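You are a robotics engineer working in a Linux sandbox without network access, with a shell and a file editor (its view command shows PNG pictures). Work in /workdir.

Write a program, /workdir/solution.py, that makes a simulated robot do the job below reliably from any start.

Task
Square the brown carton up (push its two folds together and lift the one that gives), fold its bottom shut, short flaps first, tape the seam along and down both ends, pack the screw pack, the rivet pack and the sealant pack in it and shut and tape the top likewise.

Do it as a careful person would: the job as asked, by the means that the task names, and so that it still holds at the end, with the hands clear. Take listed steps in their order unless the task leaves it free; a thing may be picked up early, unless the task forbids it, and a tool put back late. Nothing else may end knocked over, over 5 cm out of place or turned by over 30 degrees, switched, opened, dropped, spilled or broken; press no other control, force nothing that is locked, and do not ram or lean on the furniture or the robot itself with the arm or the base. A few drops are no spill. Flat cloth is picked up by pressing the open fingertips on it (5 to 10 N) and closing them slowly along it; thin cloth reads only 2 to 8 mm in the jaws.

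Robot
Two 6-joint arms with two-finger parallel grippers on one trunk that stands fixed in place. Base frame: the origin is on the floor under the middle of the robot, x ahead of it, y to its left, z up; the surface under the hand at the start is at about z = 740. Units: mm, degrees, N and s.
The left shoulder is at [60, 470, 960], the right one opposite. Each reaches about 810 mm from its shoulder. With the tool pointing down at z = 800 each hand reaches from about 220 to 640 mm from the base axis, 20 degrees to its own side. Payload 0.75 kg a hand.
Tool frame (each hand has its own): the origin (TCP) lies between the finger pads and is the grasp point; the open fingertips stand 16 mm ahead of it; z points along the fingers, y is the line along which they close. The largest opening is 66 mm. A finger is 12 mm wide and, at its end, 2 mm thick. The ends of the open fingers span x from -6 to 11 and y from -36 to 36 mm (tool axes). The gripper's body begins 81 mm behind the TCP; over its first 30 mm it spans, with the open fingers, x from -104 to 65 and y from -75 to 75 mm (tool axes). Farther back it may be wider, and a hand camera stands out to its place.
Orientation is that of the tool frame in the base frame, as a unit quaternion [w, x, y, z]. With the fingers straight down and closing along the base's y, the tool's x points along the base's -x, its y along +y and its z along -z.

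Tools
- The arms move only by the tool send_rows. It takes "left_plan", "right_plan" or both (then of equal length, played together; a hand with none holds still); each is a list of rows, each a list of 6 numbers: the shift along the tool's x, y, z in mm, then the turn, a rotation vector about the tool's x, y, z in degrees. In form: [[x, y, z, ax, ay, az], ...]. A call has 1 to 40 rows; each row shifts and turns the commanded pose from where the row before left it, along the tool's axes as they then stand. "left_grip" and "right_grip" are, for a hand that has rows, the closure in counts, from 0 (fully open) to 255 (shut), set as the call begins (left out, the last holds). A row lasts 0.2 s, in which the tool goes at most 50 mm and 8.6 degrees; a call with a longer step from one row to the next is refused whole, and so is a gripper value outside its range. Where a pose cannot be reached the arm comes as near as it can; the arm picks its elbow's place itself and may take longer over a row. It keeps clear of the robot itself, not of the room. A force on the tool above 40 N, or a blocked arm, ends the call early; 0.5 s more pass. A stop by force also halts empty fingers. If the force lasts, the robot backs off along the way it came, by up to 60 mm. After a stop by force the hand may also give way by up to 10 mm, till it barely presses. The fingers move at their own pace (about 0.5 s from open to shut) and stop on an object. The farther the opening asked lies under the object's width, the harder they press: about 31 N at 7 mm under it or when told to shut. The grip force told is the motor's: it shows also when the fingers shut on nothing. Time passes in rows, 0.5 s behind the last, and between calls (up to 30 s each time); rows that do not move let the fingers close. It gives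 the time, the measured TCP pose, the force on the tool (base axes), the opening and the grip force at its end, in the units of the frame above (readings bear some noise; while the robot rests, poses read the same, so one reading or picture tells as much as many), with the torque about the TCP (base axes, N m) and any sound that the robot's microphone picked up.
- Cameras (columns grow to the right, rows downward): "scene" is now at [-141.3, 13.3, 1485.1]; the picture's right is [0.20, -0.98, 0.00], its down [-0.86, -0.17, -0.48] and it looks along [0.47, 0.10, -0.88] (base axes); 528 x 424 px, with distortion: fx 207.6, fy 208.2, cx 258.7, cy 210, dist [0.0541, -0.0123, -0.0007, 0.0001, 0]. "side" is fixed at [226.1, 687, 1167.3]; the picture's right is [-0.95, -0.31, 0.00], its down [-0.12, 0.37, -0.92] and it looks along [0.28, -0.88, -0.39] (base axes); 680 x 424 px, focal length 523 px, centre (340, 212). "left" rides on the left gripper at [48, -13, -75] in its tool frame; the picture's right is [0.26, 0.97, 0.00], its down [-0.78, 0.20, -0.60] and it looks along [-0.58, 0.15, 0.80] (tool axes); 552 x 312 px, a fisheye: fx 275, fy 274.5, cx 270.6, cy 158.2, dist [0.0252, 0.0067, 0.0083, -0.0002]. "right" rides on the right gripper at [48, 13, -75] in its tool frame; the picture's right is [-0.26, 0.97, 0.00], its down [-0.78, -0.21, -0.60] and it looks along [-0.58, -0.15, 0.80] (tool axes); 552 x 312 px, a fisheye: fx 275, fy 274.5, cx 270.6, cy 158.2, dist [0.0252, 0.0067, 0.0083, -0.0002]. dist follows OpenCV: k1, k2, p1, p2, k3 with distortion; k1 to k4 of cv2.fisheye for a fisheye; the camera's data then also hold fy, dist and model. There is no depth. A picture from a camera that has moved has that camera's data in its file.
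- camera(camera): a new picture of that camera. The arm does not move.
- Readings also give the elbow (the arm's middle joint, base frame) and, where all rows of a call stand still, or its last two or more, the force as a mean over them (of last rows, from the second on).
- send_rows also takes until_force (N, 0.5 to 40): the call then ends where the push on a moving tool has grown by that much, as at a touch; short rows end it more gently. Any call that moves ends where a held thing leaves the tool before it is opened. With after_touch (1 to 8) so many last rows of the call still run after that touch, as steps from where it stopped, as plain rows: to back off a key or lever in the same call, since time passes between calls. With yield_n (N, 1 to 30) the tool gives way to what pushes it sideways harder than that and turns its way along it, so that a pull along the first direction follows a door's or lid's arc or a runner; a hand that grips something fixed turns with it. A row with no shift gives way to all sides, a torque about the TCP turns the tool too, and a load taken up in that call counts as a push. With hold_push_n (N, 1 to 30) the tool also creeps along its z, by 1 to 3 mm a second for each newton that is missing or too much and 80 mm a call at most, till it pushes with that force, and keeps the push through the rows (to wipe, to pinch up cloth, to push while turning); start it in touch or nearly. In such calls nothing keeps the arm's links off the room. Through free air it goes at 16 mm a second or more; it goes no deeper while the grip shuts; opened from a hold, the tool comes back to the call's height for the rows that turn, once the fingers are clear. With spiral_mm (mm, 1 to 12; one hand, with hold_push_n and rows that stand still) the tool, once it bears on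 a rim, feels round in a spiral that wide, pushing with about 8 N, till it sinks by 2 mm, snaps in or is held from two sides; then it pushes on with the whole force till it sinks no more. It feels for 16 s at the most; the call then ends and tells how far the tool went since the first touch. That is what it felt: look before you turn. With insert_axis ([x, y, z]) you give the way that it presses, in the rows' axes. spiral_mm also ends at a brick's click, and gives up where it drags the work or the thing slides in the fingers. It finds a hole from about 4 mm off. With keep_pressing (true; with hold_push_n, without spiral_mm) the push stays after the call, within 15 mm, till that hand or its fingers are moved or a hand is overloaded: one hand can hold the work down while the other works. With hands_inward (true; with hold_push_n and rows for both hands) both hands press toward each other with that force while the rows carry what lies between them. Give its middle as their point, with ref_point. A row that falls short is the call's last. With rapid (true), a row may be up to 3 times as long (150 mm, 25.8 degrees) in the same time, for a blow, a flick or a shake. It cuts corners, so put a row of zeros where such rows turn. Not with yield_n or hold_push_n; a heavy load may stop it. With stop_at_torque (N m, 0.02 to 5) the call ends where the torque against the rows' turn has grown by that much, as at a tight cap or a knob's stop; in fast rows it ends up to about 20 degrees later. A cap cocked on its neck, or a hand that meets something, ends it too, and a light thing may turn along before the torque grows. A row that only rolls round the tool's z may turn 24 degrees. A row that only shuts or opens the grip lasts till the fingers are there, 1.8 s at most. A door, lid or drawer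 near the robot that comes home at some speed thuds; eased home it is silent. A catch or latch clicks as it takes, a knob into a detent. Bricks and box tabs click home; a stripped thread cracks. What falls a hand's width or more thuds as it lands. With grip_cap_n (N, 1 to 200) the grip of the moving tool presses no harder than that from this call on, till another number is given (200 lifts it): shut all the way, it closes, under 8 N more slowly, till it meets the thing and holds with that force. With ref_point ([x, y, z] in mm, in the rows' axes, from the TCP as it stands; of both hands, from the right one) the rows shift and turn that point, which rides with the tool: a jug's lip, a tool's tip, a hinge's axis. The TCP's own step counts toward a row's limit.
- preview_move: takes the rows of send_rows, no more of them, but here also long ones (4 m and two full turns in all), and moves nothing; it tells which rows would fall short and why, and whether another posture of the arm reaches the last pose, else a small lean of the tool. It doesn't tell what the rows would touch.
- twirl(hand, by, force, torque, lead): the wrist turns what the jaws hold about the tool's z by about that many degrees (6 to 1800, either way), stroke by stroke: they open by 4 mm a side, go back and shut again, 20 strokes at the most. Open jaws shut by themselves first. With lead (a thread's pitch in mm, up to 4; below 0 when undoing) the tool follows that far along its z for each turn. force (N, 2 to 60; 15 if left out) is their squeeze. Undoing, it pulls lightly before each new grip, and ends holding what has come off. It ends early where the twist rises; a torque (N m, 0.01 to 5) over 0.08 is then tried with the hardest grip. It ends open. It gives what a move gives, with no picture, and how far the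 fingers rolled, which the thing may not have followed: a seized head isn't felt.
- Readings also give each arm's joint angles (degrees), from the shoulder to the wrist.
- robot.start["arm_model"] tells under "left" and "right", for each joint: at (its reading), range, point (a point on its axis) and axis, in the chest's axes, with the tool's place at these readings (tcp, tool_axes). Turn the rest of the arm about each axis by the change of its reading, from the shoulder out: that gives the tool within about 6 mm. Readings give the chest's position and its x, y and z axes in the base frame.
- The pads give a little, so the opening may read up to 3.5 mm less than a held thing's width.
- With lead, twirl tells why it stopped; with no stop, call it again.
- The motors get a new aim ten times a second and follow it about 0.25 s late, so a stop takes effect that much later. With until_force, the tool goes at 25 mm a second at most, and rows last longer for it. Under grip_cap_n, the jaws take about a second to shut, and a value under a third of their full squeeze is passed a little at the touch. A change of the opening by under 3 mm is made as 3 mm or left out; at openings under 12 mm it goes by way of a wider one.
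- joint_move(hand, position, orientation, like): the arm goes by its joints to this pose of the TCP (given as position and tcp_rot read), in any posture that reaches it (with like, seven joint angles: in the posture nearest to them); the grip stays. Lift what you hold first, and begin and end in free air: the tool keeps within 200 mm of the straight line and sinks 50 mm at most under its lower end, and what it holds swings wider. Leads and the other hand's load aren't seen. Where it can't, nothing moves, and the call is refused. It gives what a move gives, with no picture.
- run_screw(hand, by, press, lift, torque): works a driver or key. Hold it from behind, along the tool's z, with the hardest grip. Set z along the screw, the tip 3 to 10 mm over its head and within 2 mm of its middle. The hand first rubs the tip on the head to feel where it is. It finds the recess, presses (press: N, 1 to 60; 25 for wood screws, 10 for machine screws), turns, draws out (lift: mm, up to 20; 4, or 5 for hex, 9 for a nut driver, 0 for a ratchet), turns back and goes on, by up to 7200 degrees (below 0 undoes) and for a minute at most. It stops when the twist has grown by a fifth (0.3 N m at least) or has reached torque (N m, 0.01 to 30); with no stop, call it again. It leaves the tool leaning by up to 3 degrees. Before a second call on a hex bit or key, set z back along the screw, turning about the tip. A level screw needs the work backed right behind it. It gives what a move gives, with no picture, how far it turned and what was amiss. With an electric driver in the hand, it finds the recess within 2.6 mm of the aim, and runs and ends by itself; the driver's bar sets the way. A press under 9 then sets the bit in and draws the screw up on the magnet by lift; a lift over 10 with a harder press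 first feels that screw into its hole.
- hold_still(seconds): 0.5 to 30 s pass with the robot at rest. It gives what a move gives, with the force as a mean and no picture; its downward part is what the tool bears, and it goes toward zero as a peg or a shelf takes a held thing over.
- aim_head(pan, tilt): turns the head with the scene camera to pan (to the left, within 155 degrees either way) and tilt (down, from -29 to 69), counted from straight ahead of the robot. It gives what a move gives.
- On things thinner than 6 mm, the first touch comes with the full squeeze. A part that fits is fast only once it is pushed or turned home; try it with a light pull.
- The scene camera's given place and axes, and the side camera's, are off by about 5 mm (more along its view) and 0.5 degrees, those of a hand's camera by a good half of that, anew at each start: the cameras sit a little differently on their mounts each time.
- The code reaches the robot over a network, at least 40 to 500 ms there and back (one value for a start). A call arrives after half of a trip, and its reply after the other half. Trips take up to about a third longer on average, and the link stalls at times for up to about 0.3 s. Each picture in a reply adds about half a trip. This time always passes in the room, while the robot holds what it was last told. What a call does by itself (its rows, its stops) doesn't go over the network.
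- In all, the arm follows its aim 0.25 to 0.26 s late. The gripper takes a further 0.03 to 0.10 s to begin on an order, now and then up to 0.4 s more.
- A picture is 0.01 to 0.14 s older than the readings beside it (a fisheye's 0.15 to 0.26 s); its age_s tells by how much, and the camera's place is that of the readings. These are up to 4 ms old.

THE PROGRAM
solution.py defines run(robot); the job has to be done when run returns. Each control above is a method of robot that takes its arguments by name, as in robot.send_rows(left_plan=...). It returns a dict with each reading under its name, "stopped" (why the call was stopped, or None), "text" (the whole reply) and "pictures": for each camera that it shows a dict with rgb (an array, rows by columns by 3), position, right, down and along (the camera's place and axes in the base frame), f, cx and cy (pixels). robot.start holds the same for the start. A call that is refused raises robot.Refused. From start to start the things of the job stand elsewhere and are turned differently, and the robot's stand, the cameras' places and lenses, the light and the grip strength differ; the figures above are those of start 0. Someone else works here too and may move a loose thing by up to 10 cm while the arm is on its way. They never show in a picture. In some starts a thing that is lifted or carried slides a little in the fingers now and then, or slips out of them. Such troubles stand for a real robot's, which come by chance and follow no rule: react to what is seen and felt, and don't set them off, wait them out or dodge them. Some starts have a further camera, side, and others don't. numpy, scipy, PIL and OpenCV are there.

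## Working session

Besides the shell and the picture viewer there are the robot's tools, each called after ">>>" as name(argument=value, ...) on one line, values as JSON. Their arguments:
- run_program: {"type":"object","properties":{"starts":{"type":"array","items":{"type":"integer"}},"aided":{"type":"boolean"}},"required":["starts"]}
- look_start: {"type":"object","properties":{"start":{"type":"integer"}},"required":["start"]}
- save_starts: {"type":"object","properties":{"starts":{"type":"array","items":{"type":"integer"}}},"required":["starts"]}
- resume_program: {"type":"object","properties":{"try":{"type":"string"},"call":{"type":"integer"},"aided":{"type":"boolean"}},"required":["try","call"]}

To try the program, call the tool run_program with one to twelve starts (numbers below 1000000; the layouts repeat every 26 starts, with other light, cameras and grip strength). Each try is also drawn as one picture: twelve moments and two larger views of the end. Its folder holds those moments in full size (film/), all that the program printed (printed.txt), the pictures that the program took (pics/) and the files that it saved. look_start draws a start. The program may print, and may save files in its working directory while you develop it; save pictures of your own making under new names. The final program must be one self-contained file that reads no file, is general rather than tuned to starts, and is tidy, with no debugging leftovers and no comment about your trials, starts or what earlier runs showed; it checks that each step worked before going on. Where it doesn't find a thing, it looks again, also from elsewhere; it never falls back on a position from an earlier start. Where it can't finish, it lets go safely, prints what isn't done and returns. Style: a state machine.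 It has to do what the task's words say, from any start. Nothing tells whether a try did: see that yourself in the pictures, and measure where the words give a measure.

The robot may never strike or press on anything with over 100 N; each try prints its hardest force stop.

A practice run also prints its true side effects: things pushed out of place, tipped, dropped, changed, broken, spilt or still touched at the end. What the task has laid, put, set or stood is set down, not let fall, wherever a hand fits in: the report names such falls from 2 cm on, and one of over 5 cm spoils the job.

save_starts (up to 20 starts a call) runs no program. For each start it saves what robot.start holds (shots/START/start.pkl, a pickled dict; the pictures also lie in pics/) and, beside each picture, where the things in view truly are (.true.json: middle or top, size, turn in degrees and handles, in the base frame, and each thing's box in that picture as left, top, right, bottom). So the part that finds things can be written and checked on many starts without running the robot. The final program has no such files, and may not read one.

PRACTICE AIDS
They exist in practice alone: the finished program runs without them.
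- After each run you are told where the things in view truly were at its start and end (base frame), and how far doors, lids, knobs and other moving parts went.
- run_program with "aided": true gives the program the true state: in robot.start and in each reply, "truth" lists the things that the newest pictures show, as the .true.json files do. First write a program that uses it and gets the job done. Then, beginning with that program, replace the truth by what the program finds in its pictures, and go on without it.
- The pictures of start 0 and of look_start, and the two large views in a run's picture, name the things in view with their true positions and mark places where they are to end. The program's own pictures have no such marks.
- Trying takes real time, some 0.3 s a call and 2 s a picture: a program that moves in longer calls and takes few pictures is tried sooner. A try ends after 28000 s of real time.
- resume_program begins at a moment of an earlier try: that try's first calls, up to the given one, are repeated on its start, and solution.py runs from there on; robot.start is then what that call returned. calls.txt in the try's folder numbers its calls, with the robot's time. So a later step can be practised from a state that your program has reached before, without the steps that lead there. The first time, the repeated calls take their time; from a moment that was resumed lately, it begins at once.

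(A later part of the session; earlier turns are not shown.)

View /workdir/v/a.png

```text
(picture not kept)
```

```bash
cd /workdir && for f in runs/097*/log.txt; do echo -n "${f:14:3} touch e_z: "; grep -A2 "^\[" $f | grep -v "{" | grep "^#.*R\[.* 7[5-8][0-9]\]" | grep -o "e\[[-0-9 ]*\]" | awk '{printf "%s", $3}' | tr ']' ' '; echo -n " left "; grep -A3 "^-- square" $f | sed -n 4p | grep -o "e\[[-0-9 ]*\]" | head -1 | tr '\n' ' '; grep -A9 "^-- square" $f | grep "^[0-9]" | awk '{printf "span %d %d ", $1,$2}'; grep -m1 -A2 "^-- tape_seam" $f | grep -o "e\[[-0-9 ]*\]" | tr '\n' ' '; grep -o -m1 " g[0-9]*$" $f | tr '\n' ' '; grep -m1 "{'left'" $f | sed 's/.*right.: array(//; s/)}.*//' | tr -s ' '; done; sed -n 1,200p src/calib.py | sed -n '/^class Calibration/,$p'
```

```text
220 touch e_z: 2 -2 2  left e[1 2 3] span 408 10 e[4 0 4] e[3 5 0]  g16 [-0.3, -0.9, 0.9, 1.2, -2.3, 2.4]
221 touch e_z: 1 -2 3  left e[3 0 4] span 415 11 e[3 -1 2] e[2 0 0]  g16 [-0.1, -0.4, 0.3, -0. , -2.5, -3.5]
26/ touch e_z: -4 -4 1  left e[3 -1 5] span 411 11 e[3 -1 1] e[1 1 -1]  g16 [-0.1, -0.2, 0.1, -0.3, 2.2, 1.2]
29/ touch e_z: -3 -3  left e[1 0 -2] span 406 9 e[2 -2 6] e[1 -1 -1]  g16 [ 0.4, -0.3, 0.1, -0.7, 0.7, 1.2]
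31/ touch e_z: 4 -2  left e[-1 3 1] span 408 8 e[0 0 7] e[0 1 1]  g16 [ 1.8, -0.7, 0.6, -3.8, 0.4, 4. ]
33/ touch e_z: 2 -2 2  left e[-1 1 1] span 405 10 e[3 0 4] e[0 3 -2]  g18 [-0.7, -0.4, -0.1, 3.2, 0.1, 1.3]
35/ touch e_z: 0 -4 -4 1  left e[-2 -2 6] span 417 12 e[-1 0 -1] e[-2 0 0]  g15 [ 1.3, -0.4, 0.7, -1.8, -3.4, -1. ]
40/ touch e_z: -1 -4 -4 -1  left e[-2 2 4] span 412 10 e[3 0 1] e[0 3 -1]  g18 [-1. , -0. , -0.1, 1.8, -0.7, 1.9]
42/ touch e_z: 1 -3 2  left e[0 -3 3] span 412 11 e[1 -1 4] e[1 2 0]  g16 [-0.3, -0.4, 0.4, -0.1, -0.3, -2.1]
43/ touch e_z: 1 -4  left e[3 1 -1] e[0 0 4] e[0 0 0]  g17 [ 1.6, -0.2, 0.2, -6.1, -1.4, -3.8]
44/ touch e_z: -4 1  left e[1 -1 3] span 413 11 e[1 -1 2] e[0 0 -1]  g15 [ 0.1, -0.1, 0. , -2.1, 0. , -1.5]
48/ touch e_z: -6 -7 -7  left e[1 1 3] span 339 -20 span 337 -16 span 339 -17  g16 [-0.9, 0.5, 0.6, 3.2, -1.1, 3.4]
class Calibration:
    """Finds the joints' zero errors and the cameras' seats from pictures of the flat carton and of the fingers."""

    ARM_SPREAD = vec(1.8, 0.9, 0.9, 4, 2.5, 4, 3, 3, 5, 0.35, 0.35, 0.35)
    SPREAD = np.r_[ARM_SPREAD, ARM_SPREAD, 5, 5, 8, 0.5, 0.5, 0.5, 40, 40, 5]

    def __init__(self, scene, flat):
        self.scene, self.scene_pose, self.first_flat = scene, scene.pose, flat
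        self.shots = []
        self.x = np.zeros(len(self.SPREAD))
        self.apply(self.x)

    def apply(self, x):
        x = x * self.SPREAD
        self.zero = {h: x[12 * k:12 * k + 6] for k, h in enumerate(HANDS)}
        self.mount = {h: nudge(MOUNT[h], x[12 * k + 6:]) for k, h in enumerate(HANDS)}
        self.scene_error = x[24:30]
        self.scene.pose = nudge(self.scene_pose, self.scene_error)
        self.flat = self.first_flat @ Pose((x[30], x[31], 0), turn(Z, x[32]))
        self.tools = [arm_points(hand, q + self.zero[hand])[2] for hand, q, _, _, _ in self.shots]
        for tool, (hand, _, view, _, _) in zip(self.tools, self.shots):
            view.pose = tool @ self.mount[hand]

    def add(self, hand, q, view):
        """Takes in a hand camera's picture at read joint angles q, if the carton can be made out in it."""
        view.pose = MOUNT[hand]
        scan = Scan(*FINGERS.in_view(view, Pose()), 26)
        i, pixels, normals = scan.best(scan.border(view.light, 2) * (scan(view.dark, -4) > 0.5) * (scan(view.dark, -8) > 0.5)
                                       * (scan(view.dark, 5) + scan(view.dark, 14) < 0.5), 0.15)
        fingers = FINGERS.points[i], pixels, normals
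        told, change = arm_points(hand, q + self.zero[hand])[2] @ self.mount[hand], np.zeros(6)
        for reach in (45, 25, 15, 8, 5, 3, 2.5):
            view.pose = nudge(told, change)
            matches = match_flat(view, self.flat, reach)

            def residuals(c):
                view.pose = nudge(told, c)
                return np.r_[misses(view, self.flat, matches) * 5 / reach, c[:3] / 15, c[3:] / 5]

            change = least_squares(residuals, change, loss="cauchy").x
        view.pose = nudge(told, change)
        good = np.abs(misses(view, self.flat, matches)) < 1.0
        if good.sum() >= 70:
            self.shots.append((hand, q, view, tuple(m[good] for m in matches), fingers))

    def count(self, hand):
        return sum(shot[0] == hand for shot in self.shots)

    def residuals(self, x):
        self.apply(x)
        parts = [x, misses(self.scene, self.flat, self.scene_matches)]
        for tool, (_, _, view, carton, fingers) in zip(self.tools, self.shots):
            parts += [misses(view, self.flat, carton) / 3, misses(view, tool, fingers) / 3]
        return np.concatenate(parts)

    def solve(self):
        """Fits all pictures together and drops those that disagree with the others."""
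        while True:
            self.apply(self.x)
            self.scene_matches = match_flat(self.scene, refine_flat(self.scene, self.flat), 2.5)
            for loss in ("soft_l1", "cauchy"):
                self.x = least_squares(self.residuals, self.x, loss=loss, max_nfev=12).x
            self.apply(self.x)
            errors = [np.abs(misses(view, self.flat, carton)).mean() for _, _, view, carton, _ in self.shots]
            if max(errors, default=0) < 1.6:
                return errors
            del self.shots[int(np.argmax(errors))]
```

```bash
cd /workdir && cat roller.py; ./roller.py 097 2>&1 | cut -c1-170 | head -50
```

```text
#!/usr/bin/env python3
# true roller place in the carton's top frame for each picture of a run
import sys; sys.path.insert(0,'/workdir/exp')
from aid import *
for r in sys.argv[1:]:
  C=None
  for f in sorted(glob.glob(f'/workdir/runs/{r}*/p[0-9]*.pkl')):
    d=pickle.load(open(f,'rb')); S=d['truth']; t=S.get('red tape gun')
    if 'brown carton' in S: C=truth_carton(S,off=0*X)
    if not t or t['centre'][2]<800 or not C or abs(t['tilt']-90)>20: continue
    top=C.top()+1.5*BOARD*Z; c,h=top.inv()@t['centre'],top.inv()@t['handles'][0]
    lean=np.degrees(np.arctan2((c-h)[0],(h-c)[2])-np.arctan2(17.5,94)); R=axes(-Y,x=(sind(lean),0,-cosd(lean)))
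    T=top.inv()@d['at']['right']; tl=np.degrees(np.arctan2(T.R[0,0],-T.R[2,0])); p=c+R@ROLLER; g=T@holding_gun(Pose()).inv()
    print(f.split('/')[-2][:3],f.split('/')[-1][:4],'roller',ints(p),'wall gap %.0f top gap %.0f lean %.0f tool %.0f'%(abs(p[0])-END-BOARD/2-ROLLER_RADIUS,p[2]-ROLLER_RADIUS,lean,tl),'grip off',ints(c+R@GUN_HANDLE-g@GUN_HANDLE),'w%.0f'%d['w']['right'],'carton off',ints((top.inv()@d['state']['carton'].top()).p[:2]))
097 p223 roller [318 65 -49] wall gap 182 top gap -61 lean -3 tool -0 grip off [-1 -14 -3] w22 carton off [0 5]
097 p234 roller [12 6 12] wall gap -124 top gap -0 lean 5 tool 5 grip off [-3 -4 -6] w22 carton off [0 5]
097 p242 roller [-136 2 -16] wall gap -0 top gap -29 lean 70 tool 72 grip off [3 -8 -6] w22 carton off [0 1]
097 p254 roller [317 62 13] wall gap 181 top gap 0 lean -4 tool -0 grip off [-1 -14 -6] w22 carton off [0 4]
097 p424 roller [341 59 35] wall gap 205 top gap 23 lean -3 tool -0 grip off [-1 -14 -2] w22 carton off [0 2]
097 p435 roller [14 0 12] wall gap -122 top gap -1 lean 5 tool 5 grip off [-4 -5 -5] w22 carton off [0 2]
097 p443 roller [-136 -9 -18] wall gap -0 top gap -31 lean 70 tool 71 grip off [2 -6 -5] w22 carton off [0 2]
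097 p455 roller [341 58 94] wall gap 205 top gap 82 lean -3 tool -0 grip off [-1 -14 -5] w22 carton off [3 2]
097 p228 roller [327 51 -45] wall gap 191 top gap -58 lean -2 tool -0 grip off [-4 -17 0] w22 carton off [4 9]
097 p239 roller [19 2 12] wall gap -118 top gap -0 lean 5 tool 5 grip off [-5 -7 -2] w22 carton off [4 9]
097 p247 roller [-138 -3 -18] wall gap 2 top gap -31 lean 70 tool 72 grip off [-3 -10 -5] w22 carton off [4 2]
097 p259 roller [322 48 15] wall gap 185 top gap 3 lean -4 tool -1 grip off [-4 -17 0] w22 carton off [3 7]
097 p426 roller [337 49 39] wall gap 201 top gap 26 lean -3 tool -1 grip off [-4 -16 -1] w22 carton off [5 5]
097 p437 roller [18 -2 12] wall gap -118 top gap -0 lean 5 tool 5 grip off [-4 -8 -4] w22 carton off [5 5]
097 p445 roller [-137 -12 -19] wall gap 0 top gap -32 lean 69 tool 72 grip off [0 -9 -6] w22 carton off [4 4]
097 p457 roller [335 49 97] wall gap 199 top gap 85 lean -3 tool -0 grip off [-5 -17 -3] w22 carton off [4 4]
097 p224 roller [331 37 -47] wall gap 195 top gap -59 lean -2 tool -0 grip off [-2 -2 -2] w22 carton off [-1 -1]
097 p235 roller [18 6 11] wall gap -118 top gap -1 lean 5 tool 5 grip off [0 6 -3] w22 carton off [-1 -1]
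097 p243 roller [-136 1 -16] wall gap 0 top gap -28 lean 69 tool 72 grip off [2 3 -1] w22 carton off [0 -8]
097 p255 roller [329 36 14] wall gap 193 top gap 2 lean -3 tool -1 grip off [-2 -1 -3] w22 carton off [0 -2]
097 p425 roller [340 49 37] wall gap 204 top gap 25 lean -1 tool -0 grip off [-2 -1 -2] w22 carton off [0 -6]
097 p436 roller [16 -1 12] wall gap -121 top gap -0 lean 5 tool 5 grip off [0 6 -1] w22 carton off [0 -6]
097 p443 roller [-136 -4 -16] wall gap -0 top gap -29 lean 69 tool 70 grip off [1 4 1] w22 carton off [0 -6]
097 p455 roller [339 47 97] wall gap 202 top gap 84 lean -4 tool -1 grip off [-2 -1 -3] w22 carton off [4 -6]
097 p215 roller [329 38 -48] wall gap 193 top gap -61 lean -3 tool -0 grip off [0 -9 -4] w22 carton off [-3 1]
097 p226 roller [16 2 12] wall gap -120 top gap -0 lean 4 tool 5 grip off [1 3 -6] w22 carton off [-3 1]
097 p235 roller [-136 4 -21] wall gap 0 top gap -33 lean 69 tool 73 grip off [7 3 -6] w23 carton off [-3 -1]
097 p247 roller [327 35 14] wall gap 191 top gap 1 lean -6 tool -1 grip off [0 -7 -7] w22 carton off [1 -1]
097 p410 roller [340 63 37] wall gap 203 top gap 24 lean -2 tool -0 grip off [0 -6 -2] w22 carton off [-2 -2]
097 p421 roller [18 -3 12] wall gap -118 top gap -0 lean 5 tool 5 grip off [1 2 -7] w22 carton off [-2 -2]
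097 p434 roller [-135 -13 -9] wall gap -1 top gap -22 lean 72 tool 79 grip off [8 5 -5] w24 carton off [-3 -5]
097 p446 roller [339 66 91] wall gap 203 top gap 79 lean -4 tool -1 grip off [0 -5 -10] w22 carton off [0 -5]
097 p228 roller [336 20 -45] wall gap 200 top gap -57 lean -3 tool -1 grip off [0 -9 -1] w22 carton off [-7 -5]
097 p240 roller [11 4 13] wall gap -125 top gap 0 lean 6 tool 5 grip off [-2 8 -10] w22 carton off [-7 -5]
097 p265 roller [339 20 12] wall gap 203 top gap -1 lean -4 tool -1 grip off [-1 -9 -7] w22 carton off [-3 -5]
097 p309 roller [337 22 -44] wall gap 201 top gap -57 lean -2 tool -0 grip off [0 -7 -1] w22 carton off [-7 -5]
097 p320 roller [6 4 12] wall gap -131 top gap -0 lean 5 tool 5 grip off [-1 9 -11] w22 carton off [-7 -5]
097 p345 roller [340 19 5] wall gap 204 top gap -8 lean -3 tool -1 grip off [0 -8 -14] w22 carton off [-3 -5]
097 p387 roller [335 24 -42] wall gap 199 top gap -55 lean -2 tool -0 grip off [1 -6 0] w22 carton off [-7 -6]
097 p400 roller [4 3 12] wall gap -132 top gap -0 lean 5 tool 5 grip off [-2 9 -11] w22 carton off [-7 -6]
097 p425 roller [336 19 5] wall gap 200 top gap -7 lean -3 tool -1 grip off [0 -7 -13] w22 carton off [-4 -7]
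097 p588 roller [344 61 40] wall gap 207 top gap 28 lean -1 tool -1 grip off [1 -4 -1] w22 carton off [-5 -7]
097 p591 roller [134 12 -85] wall gap -2 top gap -98 lean -43 tool -44 grip off [-50 6 -57] w22 carton off [-3 -7]
097 p592 roller [134 12 -85] wall gap -2 top gap -98 lean -43 tool -44 grip off [-50 6 -57] w22 carton off [-3 -7]
097 p602 roller [349 56 26] wall gap 213 top gap 13 lean -2 tool -1 grip off [0 -10 -77] w22 carton off [1 -7]
097 p224 roller [324 53 -44] wall gap 188 top gap -57 lean -2 tool -0 grip off [2 -12 -5] w22 carton off [-5 2]
097 p235 roller [15 0 12] wall gap -122 top gap -1 lean 5 tool 5 grip off [4 -4 -6] w22 carton off [-5 2]
097 p242 roller [-137 1 -16] wall gap 1 top gap -29 lean 69 tool 70 grip off [8 -4 -3] w22 carton off [-5 6]
097 p254 roller [325 52 14] wall gap 189 top gap 2 lean -3 tool -0 grip off [2 -12 -8] w22 carton off [-6 5]
097 p421 roller [335 59 33] wall gap 199 top gap 21 lean -2 tool -0 grip off [1 -15 -5] w22 carton off [-4 0]
```

```bash
cd /workdir && wc -l src/*.py && cat ed.py && cat whole.py
```

```text
  214 src/arms.py
  141 src/base.py
  181 src/calib.py
  119 src/fit.py
  132 src/flaps.py
  494 src/job.py
  190 src/senses.py
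  110 src/shapes.py
   84 src/view.py
 1665 total
# small helpers for editing the sources
import re
def sub(f,a,b,n=1):
    p=f'/workdir/{f}' if '/' in f else f'/workdir/src/{f}.py'; s=open(p).read(); assert s.count(a)>=1 and (n==0 or s.count(a)==n),(f,s.count(a),a[:60]); open(p,'w').write(s.replace(a,b))
def put(f,name,text):
    "replaces a function or method (with what follows it up to the next def on its level) by text"
    p=f'/workdir/src/{f}.py'; s=open(p).read(); m=re.search(rf'^( *)def {name}\(',s,re.M); ind=len(m.group(1))
    e=re.compile(rf'\n+(?= {{0,{ind}}}\S)|\n*\Z').search(s,m.end())
    open(p,'w').write(s[:m.start()]+text.strip('\n')+s[e.start():] if text.strip() else s[:m.start()].rstrip('\n')+s[e.start():])
import sys; sys.path.insert(0,'/workdir/exp')
from aid import *
def run(robot):
    j=begin(robot)
    play(j,'survey')
```

```bash
cd /workdir && sed -n 1,420p src/job.py
```

```text
# ---------------------------------------------------------------- the job

FLAT_PLACE, WORK_PLACE = on_bench(432, -110, -80), on_bench(400, -158, -72)
RESTS = [vec(80, y, TABLE) for y in (-90, 0, 90)]
SLOTS = {"screw pack": (-48, 42), "rivet pack": (58, 40), "sealant pack": (0, -32)}
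LEANS = (0, -7, 7, -14, 14, -21, 21, -28, 28)
UP, CREASED, SPRUNG, DOWN = (0, 0, 0, 0), (45, 45, 0, 0), (80, 80, 53, 53), (90, 90, 90, 90)
BENT = (70, 70, 22, 22), (80, 80, 53, 22), (80, 80, 22, 53)
SPREAD = dict(right=SHUT, left=OPEN)
MOST_VISITS = 10
LEVEL, WRIST_UP = vec(0, 0, 100, 0, 0, 0), vec(0, 0, 100, -90, -90, 0)


class Job(Senses):
    """The state machine: each state does one step, checks it and returns the next state."""

    def __init__(self, robot):
        super().__init__(robot)
        self.unpacked, self.seams, self.tapings = list(PACKS), 0, 0
        self.held = self.gun_home = None

    def run(self):
        state, visits = self.survey, collections.Counter()
        while state and visits[state] < MOST_VISITS:
            visits[state] += 1
            try:
                state = state()
            except (Trouble, self.robot.Refused) as trouble:
                print(f"{state.__name__}: {trouble}")
                state = self.recover
        if state:
            self.give_up()

    def give_up(self):
        with contextlib.suppress(Trouble, self.robot.Refused):
            self.let_go()
        undone = ["squaring the carton up"] * (self.carton is None) + ["shutting and taping its bottom"] * (self.seams == 0)
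        print("Not done:", ", ".join([*undone, *[f"packing the {name}" for name in self.unpacked], "shutting and taping its top"]))

    def let_go(self):
        """Takes the hands off the carton, puts back what they carry and parks them."""
        arms = self.arms
        name, carrier, pose, rise = self.held if self.held and arms.width[self.held[1]] > 10 else [None] * 4
        arms.move(grip={h: max(arms.opening[h], 24) for h in HANDS if h != carrier}, wait=1, **arms.goal)
        for hand in sorted(HANDS, key=lambda h: -arms.at(h).p[2]):
            if hand == carrier:
                arms.withdraw(hand, 0, 1250 if name == GUN else 1070)
            elif not arms.parked(hand):
                arms.withdraw(hand, 80, 1070)
                self.park(hand)
        if name == GUN:
            self.return_gun()
        elif name:
            self.put(carrier, pose, rise)
        self.held = None

    def recover(self):
        """After any trouble: lets go, looks how far the job has truly come and goes on from there."""
        self.let_go()
        last = self.carton
        if last is None:
            return self.clear_bench if self.calibrated else self.survey
        if self.seams and self.unpacked:
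            shapes = [(dict(lying=0, upper=UP, lower=90), self.check_contents)]
            shapes += [] if last.lower else [(dict(lying=0), self.tip_over), (dict(lying=1), self.set_upright)]
        elif last.upper[FAR] > 30:
            shapes = [(dict(upper=SPRUNG), self.shut_again), (dict(upper=DOWN), self.check_seam)]
        elif last.upper[RIGHT] > 30:
            shapes = [*[(dict(upper=upper), self.fold_long) for upper in (CREASED, *BENT)], (dict(upper=SPRUNG), self.shut_again)]
        elif self.seams:
            shapes = [(dict(upper=UP), self.fold_top), (dict(upper=CREASED), self.fold_top)]
        else:
            shapes = [(dict(lying=0, corner=corner), self.overfold) for corner in (45, 70, 95, 120)]
            if last.lying:
                shapes += [(dict(corner=8), self.shift_flat), *[(dict(corner=corner), self.stand) for corner in (32, 56, 80)]]
        return self.recognise(shapes, 160, range(-24, 25, 8))

    def survey(self):
        self.robot.aim_head(**GAZE)
        self.park(*HANDS)
        self.arms.move(grip={h: OPEN for h in HANDS})
        self.calibrate()
        return self.clear_bench

    def easiest(self, options, others, rise):
        """Of (cost, hand, pose, ...) the cheapest that can be reached from above and keeps the hand clear of other things."""
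        for _, hand, pose, *rest in sorted(options, key=lambda option: option[0]):
            body = pose @ hand_points(OPEN)
            joints = [self.arms.solve(hand, tool, PARK, margin=5) for tool in (pose, pose + rise * Z, before_taking(pose))]
            clear = body[:, 2].min() > (TABLE if pose.p[2] > TABLE else BENCH) + 3 and clearance(body, others) > 6
            if clear and all(q is not None and q[2] > 26 and q[4] > 15 for q in joints):
                return hand, pose, *rest
        raise Trouble("no hand can get at it")

    def others(self, name):
        return [pack_block(other, self.things[other]) for other in self.unpacked if other != name]

    def take(self, name, hand, grasp, rise):
        """Picks a thing up, the tool posed as `grasp` in its frame."""
        arms, pose = self.arms, self.things[name] @ grasp
        opening, squeeze = (44, HARDEST) if name == GUN else (OPEN, GENTLY)
        arms.go(42, grip={hand: OPEN}, **{hand: arms.posture(hand, pose + rise * Z)})
        arms.settle(hand)
        arms.go(20, **{hand: before_taking(pose)})
        self.things[name] = self.see_closely(name, hand)
        pose = self.things[name] @ grasp
        arms.go(15, grip={hand: opening}, **{hand: pose + 45 * Z})
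        self.see_closely(name, hand)
        arms.steer(hand, pose + 32 * Z)
        arms.steer(hand, pose + Z, times=2)
        check(arms.miss(hand) < 10, f"the fingers have not got round the {name}")
        arms.go(grip={hand: SHUT}, squeeze=squeeze, wait=6)
        self.held = name, hand, pose, rise
        arms.go(20, **{hand: pose + rise * Z})
        check(arms.width[hand] > 10, f"the {name} has not come along")

    def put(self, hand, pose, rise):
        arms = self.arms
        arms.go(30, **{hand: arms.posture(hand, pose + rise * Z)})
        arms.go(15, **{hand: pose + 15 * Z})
        check(arms.miss(hand) < 14, "something is in the way")
        arms.steer(hand, pose + 2 * Z)
        arms.go(grip={hand: min(arms.width[hand] + 14, OPEN)}, wait=1)
        self.held = None
        arms.go(20, **{hand: pose + rise * Z})
        arms.go(42, **{hand: PARK})

    def clear_bench(self):
        """Sets the packs aside on the robot's own table, one at a time."""
        self.see(*self.unpacked)
        waiting = [name for name in self.unpacked if self.things[name].p[2] < TABLE]
        if not waiting:
            return self.shift_flat
        name = min(waiting, key=lambda name: self.things[name].p[0])
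        pack, others = self.things[name], self.others(name)
        hand, pose, pitch, roll = self.easiest([(abs(pitch) + 4 * abs(lean) + 5 * (pose := on_pack(pack, pitch, lean, roll)).R[0, 0], hand, pose, pitch, roll)
                                                for hand, pitch, lean, roll in itertools.product(HANDS, range(-54, 55, 9), LEANS, (0, 180))], others, 150)
        free = [Pose(p, turn(Z, yaw)) for p in RESTS for yaw in (0, 180, -25, 25, 155, 205) if clearance(p[None] + 20 * Z, others) > 45]
        _, down = self.easiest([(np.linalg.norm(rotvec(pose.R.T @ (down := on_pack(rest, pitch, 0, roll)).R)) / 20 - 50 * abs(rest.R[0, 0]) + rest.p[1] / 10, hand, down)
                                for rest in free], others, 70)
        self.take(name, hand, pack.inv() @ pose, 150)
        self.put(hand, down, 70)
        return self.clear_bench

    def shift_flat(self):
        """Slides the flat carton to where both hands reach its folds: pressed in the middle it shifts, near its end it turns."""
        arms, flat, self.carton = self.arms, self.see_flat(), None
        self.see(GUN)
        place = FLAT_PLACE + max(0, 40 - clearance(FLAT_PLACE @ [(310, 0, 30)], gun_blocks(self.things[GUN]))) * Y
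        shift, twist = place @ (100, 0, 0) - flat @ (100, 0, 0), wrap(yaw_of(place) - yaw_of(flat))
        log(shift, twist)
        if np.linalg.norm(shift) < 18 and abs(twist) < 5:
            return self.square
        shares, twist = np.linspace(0, 1, 5), np.clip(twist + np.clip(twist, -4, 4), -40, 40)
        if np.linalg.norm(shift) > (18 if abs(twist) < 9 else 50):
            way = [flat @ (75, 0, 14) + share * (shift + 8 * unit(shift)) for share in shares]
        else:
            way = [flat.about(flat @ (100, 0, 0), Z, share * twist) @ (240, 0, 14) for share in shares]
        yaws = heading(way[2] - SHOULDER["right"]) + (shares - 0.5) * twist
        arms.go(42, grip=dict(right=SHUT), right=arms.posture("right", on_flat(way[0] + 55 * Z, yaws[0])))
        arms.go(8, right=[on_flat(way[0], yaws[0], -force * Z) for force in (0, 4, 8)])
        way = np.array(way) + np.clip(arms.at("right") @ FINGERTIP - way[0], -8, 8) * Z
        slide = [on_flat(b, yaw, 3 * unit(b - a) - 7 * Z) for a, b, yaw in zip(way, way[1:], yaws[1:])]
        arms.go(10, right=[on_flat(way[0], yaws[0], -5 * Z), *slide, on_flat(way[-1], yaws[-1], -5 * Z), on_flat(way[-1] + 20 * Z, yaws[-1])])
        arms.go(42, right=[on_flat(way[-1] + 75 * Z, yaws[-1]), PARK])
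        return self.shift_flat

    def square(self):
        """Pushes the flat carton's folds together and lifts the right one, past the right angle so that it stays open."""
        arms, flat = self.arms, self.flat

        def beside(gap, height):
            return dict(left=on_left_fold(flat, gap, height), right=on_right_fold(flat, 3, 11, gap=gap) + height * Z)

        def lift(step, *stages):
            """Each stage gives the carton's corner, both hands' tilts and the push. Tells how far apart the folds then are."""
            arms.go(step, step / 2, left=[on_left_fold(flat, 0, touched, tilt, push * X - 6 * Z) for _, tilt, _, push in stages],
                    right=[on_right_fold(flat, corner, tilt, push) for corner, _, tilt, push in stages])
            peek(self, 'side')
            return np.linalg.norm(arms.at("left") @ FINGERTIP - arms.at("right") @ vec(-5, 0, 7))

        arms.go(grip=dict(left=4.5, right=45), **{h: arms.posture(h, pose) for h, pose in beside(16, 70).items()})
        arms.settle(*HANDS)
        arms.go(15, **beside(12, 8))
        arms.go(4, left=on_left_fold(flat, 12, force=-4 * Z), right=beside(12, 0)["right"])
        touched = np.clip((arms.at("left").p - arms.aim("left").p)[2] - 1, 0, 8)
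        span = lift(4, (3, 36, 11, 0), (3, 36, 11, 8), (12, 36, 11, 8), *[(12, 30 + 2 * k, 12 + 4 * (-1) ** k, 18) for k in range(7)])
        shrunk = span - lift(5, (16, 40, 20, 17), (24, 40, 25, 12), (36, 40, 28, 7))
        log(span, shrunk)
        if not 1 < shrunk < 25:
            lift(8, (20, 36, 22, 6), (3, 36, 11, 4), (3, 36, 11, 0))
            raise Trouble("the carton has not opened")
        arc = ((36, 40, 28), (48, 43, 25), (60, 46, 10), (72, 48, -3), (85, 49, -10), (97, 49, -15))
        lift(8, *[(*stage, 3) for stage in arc[1:]], *[(*stage, 1) for stage in arc[-2::-1]], (30, 40, 25, 0))
        arms.go(25, left=[on_left_fold(flat, 10, 30, 40), on_left_fold(flat, 20, 120)], right=[on_right_fold(flat, 30, 25, gap=15) + up * Z for up in (10, 120)])
        arms.go(42, left=PARK, right=PARK)
        self.carton = Carton(flat @ Pose((85 * cosd(34), 0, 0)), lying=1, corner=34)
        self.see_carton((-12, -6, 0, 6, 12))
        return self.stand

    def pinch(self, hand):
        self.arms.go(grip={hand: SHUT}, wait=3)
        check(0.7 < self.arms.width[hand] < 8, f"the {hand} hand has missed its flap")

    def stand(self):
        """Takes the lying carton by the upper one of its bottom flaps and stands it up, bottom uppermost."""
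        arms, lying = self.arms, self.carton
        pinch = pinching(lying, -10, 0)
        scoop = [pinch.about(pinch.p, lying.place.R[:, 0], -pitch) + lying.place.R @ (0, depth, up) for pitch, depth, up in
                 ((45, -62, 110), (45, -62, 8), (32, -25, -2), (16, 0, -2))]
        arms.go(42, grip=dict(right=50), right=arms.posture("right", scoop[0], vec(70, 0, 140, -100, 60, 50)))
        arms.go(12, right=scoop[1])
        arms.go(12, right=scoop[2:])
        self.pinch("right")
        corner = lying.corner + 16
        self.carton = Carton(WORK_PLACE @ Pose(20 * X), corner=corner)
        end = pinching(self.carton, -10, 0)
        way = {r: scoop[-1].toward(end, (r - 16) / 74) for r in (18, 30, 45, 68, 90)}
        arms.go(15, 5, right=[pose + (BENCH + 221 * sind(r) + 170 * sind(corner + 4) * cosd(r) + 15 - pose.p[2]) * Z for r, pose in way.items()])
        arms.go(5, right=end)
        arms.go(grip=dict(right=40), wait=2)
        arms.go(30, right=[end.back(95), PARK])
        self.see_carton((-16, -8, 0, 8, 16))
        return self.overfold

    def overfold(self):
        """Shifts the far wall past the right angle while the left hand stops the rest, so that the carton stays square."""
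        arms, carton = self.arms, self.carton
        pinch = pinching(carton)
        above = pinch.back(110).about(pinch.back(95).p, carton.place.R[:, 0], 15)
        arms.go(42, grip=dict(left=SHUT, right=50), left=arms.posture("left", on_left_wall(carton, 70) + 60 * Z, WRIST_UP), right=arms.posture("right", above))
        arms.settle(*HANDS)
        arms.go(15, left=on_left_wall(carton, 15), right=pinch)
        self.pinch("right")
        corners = (*np.linspace(carton.corner, 136, 6), 120, 100, 80) if carton.corner < 78 else (80,)
        shapes = [Carton(WORK_PLACE + 2 * Z, corner=corner) for corner in corners]
        arms.go(8, left=[on_left_wall(shape) for shape in shapes], right=[pinching(shape) for shape in shapes])
        arms.go(20, left=on_left_wall(shapes[-1], 90) + 60 * Z, right=(pinching(shapes[-1]) + -2 * Z).pushing(-5 * Z))
        self.see_carton((-8, 0, 8), place=WORK_PLACE, corner=80)
        return self.fold_left

    def crease(self, *hands):
        """Bends short flaps all the way in, so that they no longer stand up.

        One hand alone pushes close to the wall that the other holds, so as not to push the walls askew."""
        arms, angles = self.arms, (0, 15, 30, 45, 60, 80, 104)
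        holder, = set(HANDS) - set(hands) or [None]
        top = self.carton.top() @ Pose(OWN_SIDE.get(holder, 0) * 85 * (self.carton.across() - Y))
        aside = lambda angle: np.interp(angle, (30, 65), (24 * OWN_SIDE.get(holder, 0), 0))
        drag = -2.5 * OWN_SIDE.get(holder, 0) * top.R[:, 1]
        hold = {holder: [arms.aim(holder).pushing(top.R @ (-4 * OWN_SIDE[holder] * cosd(a) * (a > 0), 0, -5)) for a in angles]} if holder else {}
        arms.go(grip={h: 52 for h in hands}, **{h: arms.posture(h, on_short_flap(top, h, 0, aside(0), gap=60) + 50 * Z) for h in hands})
        arms.settle(*hands)
        arms.go(12, **{h: [on_short_flap(top, h, 0, aside(0), gap=gap) for gap in (50, 4)] for h in hands})
        arms.go(7, **{h: [on_short_flap(top, h, a, aside(a), force=4.5 * (a > 0)).pushing(drag * (40 < a < 90)) for a in angles] for h in hands}, **hold); peek(self, 'side')
        arms.go(15, **{h: [on_short_flap(top, h, a, aside(90), gap=gap) for a, gap in ((75, 4), (50, 4), (0, 30))] for h in hands})
        self.see_carton((-5, 0, 5), place=on_bench(*top.p[:2], yaw_of(top)), corner=90, upper=(45, 45 * ("right" in hands), 0, 0))

    def fold_left(self):
        self.crease("left")
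        return self.fold_right

    def fold_right(self):
        arms, pinch, hold = self.arms, self.arms.aim("right"), on_near_flap(self.carton.top())
        arms.go(15, grip=dict(left=56), left=[hold.back(70), hold]); peek(self, 'side')
        self.pinch("left")
        arms.go(grip=dict(right=30), wait=2, right=pinch)
        arms.go(20, right=pinch.back(95))
        self.crease("right")
        arms.go(grip=dict(left=30), wait=2, left=hold)
        arms.go(20, left=hold.back(70))
        return self.fold_long

    def fold_top(self):
        self.centred()
        self.crease(*HANDS)
        return self.fold_long

    def centred(self):
        """The standing carton; if it has strayed from the work place, both hands first move it back by its end walls."""
        arms, carton = self.arms, self.see_carton()
        off = WORK_PLACE.inv() @ carton.place
        if np.linalg.norm(off.p) < 25 and abs(yaw_of(off)) < 5:
            return carton

        def hold(top, *stages):
            return {h: [by_end_wall(top, h, *stage) for stage in stages] for h in HANDS}

        begin, end = carton.top(), carton.but(place=WORK_PLACE).top()
        arms.go(grip={h: OPEN for h in HANDS}, **{h: arms.posture(h, by_end_wall(begin, h, 50, 40)) for h in HANDS})
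        arms.go(6, **hold(begin, (10, 0), (0, 0), (0, 0, 9), (0, 6, 9)))
        arms.go(6, 2, **hold(end, (0, 6, 9), (0, 0, 9), (0, 0), (15, 0)))
        arms.go(20, **hold(end, (50, 80)))
        self.park(*HANDS)
        return self.see_carton(place=WORK_PLACE)

    def push_long(self, hand, **holder):
        """A stiff flap is first pushed close to the hand that holds the carton, so as not to turn it."""
        arms, top = self.arms, self.carton.top()
        arc = (0, 0), (25, 0), (45, 3), (65, 6), (80, 9), (90, 15)
        stages = [*[(*stage, 15) for stage in arc], (68, 0, 15), (68, 0), *arc[-2:]] if holder else arc
        before, *way = [on_long_flap(top, hand, angle, SPREAD[hand], *more) for angle, *more in stages]
        arms.go(20, grip={hand: SPREAD[hand]}, **{hand: [on_long_flap(top, hand, 0, SPREAD[hand], out=140), before]})
        arms.go(7, **{hand: way}, **holder)

    def keep_shut(self):
        """The left hand stays across the seam and holds both long flaps down."""
        pose, tips = on_long_flap(self.carton.top(), "right", 90), [self.arms.at(h) @ FINGERTIP for h in HANDS]
        self.arms.go(right=[pose, pose + 100 * Z, PARK])
        tips = self.see_carton(upper=DOWN, corner=90).top().inv() @ tips
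        log("      tips", *map(ints, tips))
        if (np.abs(tips[:, 1] - (0, 30)) > 45).any() or tips[:, 2].max() > 28:
            self.carton = self.carton.but(upper=CREASED)
            raise Trouble("the long flaps have not gone down")
        check(yaw_of(self.carton.place) > yaw_of(WORK_PLACE) - 7, "the carton has turned too far to be taped")
        return self.fetch_gun

    def fold_long(self):
        """Bends the long flaps in over the short ones; then one hand after the other lets go and pushes its flap down."""
        arms, top = self.arms, self.centred().top()
        arms.go(20, grip={h: 48 for h in HANDS}, **{h: [arms.posture(h, forking(top, h, -10).back(40)), forking(top, h, -10)] for h in HANDS})
        arms.go(8, **{h: [forking(top, h, 50), forking(top, h, 75, 3), forking(top, h, 98, 5)] for h in HANDS})
        arms.go(swing=3, grip={h: 16 for h in HANDS}, **{h: [bending(top, h, a, 1, 5) for a in (12, 25, 45)] for h in HANDS})
        arms.go(swing=3, grip={h: SHUT for h in HANDS}, wait=2, **{h: [bending(top, h, a, force=4) for a in (45, 52)] for h in HANDS}); peek(self, 'side')
        make_way = [bending(top, "left", a, force=11).pushing(f * top.R[:, 1]) for a, f in ((48, 1), (40, 3), (25, 3), (20, 1), (20, 0))]
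        for hand, other_hand in (("right", dict(left=make_way)), ("left", {})):
            loose = bending(top, hand, 35) + 6 * Z
            arms.go(swing=4, **{hand: loose})
            arms.go(grip={hand: 16}, wait=1)
            arms.go(15, **{hand: [loose.back(45), loose.back(85)]})
            self.push_long(hand, **other_hand)
        return self.keep_shut

    def shut_again(self):
        """Pushes long flaps down that have been shut before."""
        top = self.centred().top()
        for hand in SPREAD:
            self.arms.go(**{hand: self.arms.posture(hand, on_long_flap(top, hand, 0) + top.R @ (OWN_SIDE[hand] * 90, 0, 20))})
            self.push_long(hand)
        return self.keep_shut

    def fetch_gun(self):
        self.see(GUN)
        self.take(GUN, "right", holding_gun(Pose()), 220)
        if self.gun_home is None or np.linalg.norm(self.things[GUN].p - self.gun_home.p) > 35:
            self.gun_home = self.things[GUN]
        return self.seat_gun

    def seat_gun(self):
        """The gun droops in the fingers: its nose is propped on the bench while the hand turns square to it."""
        def prop(step, swing, *stages):
            self.arms.go(step, swing, right=[self.arms.posture("right", propping_gun(*stage), LEVEL) for stage in stages])

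        self.see_seat()
        prop(25, 6, (45, 40, 70))
        prop(10, 4, (45, 40), (45, 25), (45, 10), (48, 0), (60, 0))
        prop(25, 6, (75, 0, 30), (90, 0, 140))
        check(abs(self.see_seat()[0]) < 14, "the tape gun sits askew in the fingers")
        return self.tape_right_end

    def roll(self, step, *stages, twist=0):
        self.arms.go(step, 4, right=[rolling(self.carton.top(), self.seat, twist, *stage) for stage in stages])

    def tape_right_end(self):
        """Rolls up the wall. The push twists the gun between the fingers, and their opening tells by how much."""
        arms, z, handle = self.arms, -41, self.arms.width["right"]
        twist = lambda: -PAD_TWIST * np.clip(arms.width["right"] - handle, 0, 7)
        self.roll(25, (AT_WALL + 60, 20, -30), (AT_WALL + 30, z, -45))
        check(arms.miss("right") < 22, "the tape gun has met something on its way")
        self.roll(6, (AT_WALL, z, -45, (-3, 0)))
        for _ in range(9):
            self.roll(6, (AT_WALL, z, -45, (-6.5, 0)), twist=twist())
            below = -roller_height(self.carton.top(), arms.at("right"), self.seat, twist())
            if below < 12:
                return self.tape_seam
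            z += min(below - 7, 13)
        raise Trouble("the roller does not get up the wall")

    def tape_seam(self):
        """Rolls over the edge and along the seam; once the tape holds the flaps, the left hand moves aside and holds the carton."""
        arms, top, r = self.arms, self.carton.top(), ROLLER_RADIUS

        def roll_on(*way):
            """Where the roller bears on the flaps, the hand's height tells how far the gun has slid along its handle."""
            self.roll(*way)
            self.seat[1] += (arms.at("right").p - arms.aim("right").p)[2]

        roll_on(6, (AT_WALL + 2, -10, -42), (AT_WALL + 4, 10, -32), (AT_WALL - 8, r + 14, -15), (108, r + 10, -5), (108, r, 0), (108, r, 0, (0, -11)))
        roll_on(6, (108, r, 0, (0, -8)), (20, r, 5, (-2, -8)), (20, r, 5, (0, -10)))
        straddle = arms.aim("left"); peek(self, 'side')
        arms.go(grip=dict(left=30), left=[straddle, straddle + 40 * Z, arms.posture("left", on_far_corner(top, 28))])
        arms.go(6, left=[on_far_corner(top), on_far_corner(top, force=27)])
        roll_on(12, (20, r, 5, (0, -8)), (-112, r, 20, (0, -8)))
        check("rip" in arms.heard, "no tape has come off the roll")
        return self.tape_left_end

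    def tape_left_end(self):
        """The hand twists the roller against the wall until tape is heard to come off the roll, and then rolls it down."""
        arms, top = self.arms, self.carton.top()
        self.roll(6, (-116, ROLLER_RADIUS, 25), (-AT_WALL, 15, 45), (-AT_WALL - 8, 2, 62), (-AT_WALL - 10, -14, 70), (-AT_WALL, -14, 70))
        rolled, twist = 0, 0
        while rolled < 40 and twist < 22 and not (rolled and "snap" in arms.heard):
            arms.steer("right", rolling(top, self.seat, twist, 2 - AT_WALL, -14 - rolled, 70, (3, 0)))
            if not rolled and 'rip' in arms.heard: peek(self, 'side')
            twist += 0 if rolled and "rip" in arms.heard else 2
            rolled += 9 if rolled or "rip" in arms.heard else 0
        self.roll(6, (-AT_WALL - 14, -5 - rolled, 62))
        arms.go(left=[on_far_corner(top), *[on_far_corner(top, up) + top.R @ (x, y, 0) for x, y, up in ((0, 0, 18), (-105, 52, 18), (-305, 52, 53))], PARK])
        self.roll(15, (-185, -35, 30), (-205, -30, 15))
        self.roll(25, (-190, 60, 10), (120, 80, 0))
        return self.return_gun

    def return_gun(self):
        arms = self.arms
        arms.go(25, 6, right=arms.posture("right", propping_gun(90, 0, 200), LEVEL))
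        pose = holding_gun(self.gun_home, *np.clip(self.see_seat(), -20, 20))
        arms.go(25, 6, right=arms.posture("right", pose + 240 * Z))
        arms.go(10, right=pose + 2 * Z)
        arms.go(grip=dict(right=44), wait=2)
        self.held = None
```

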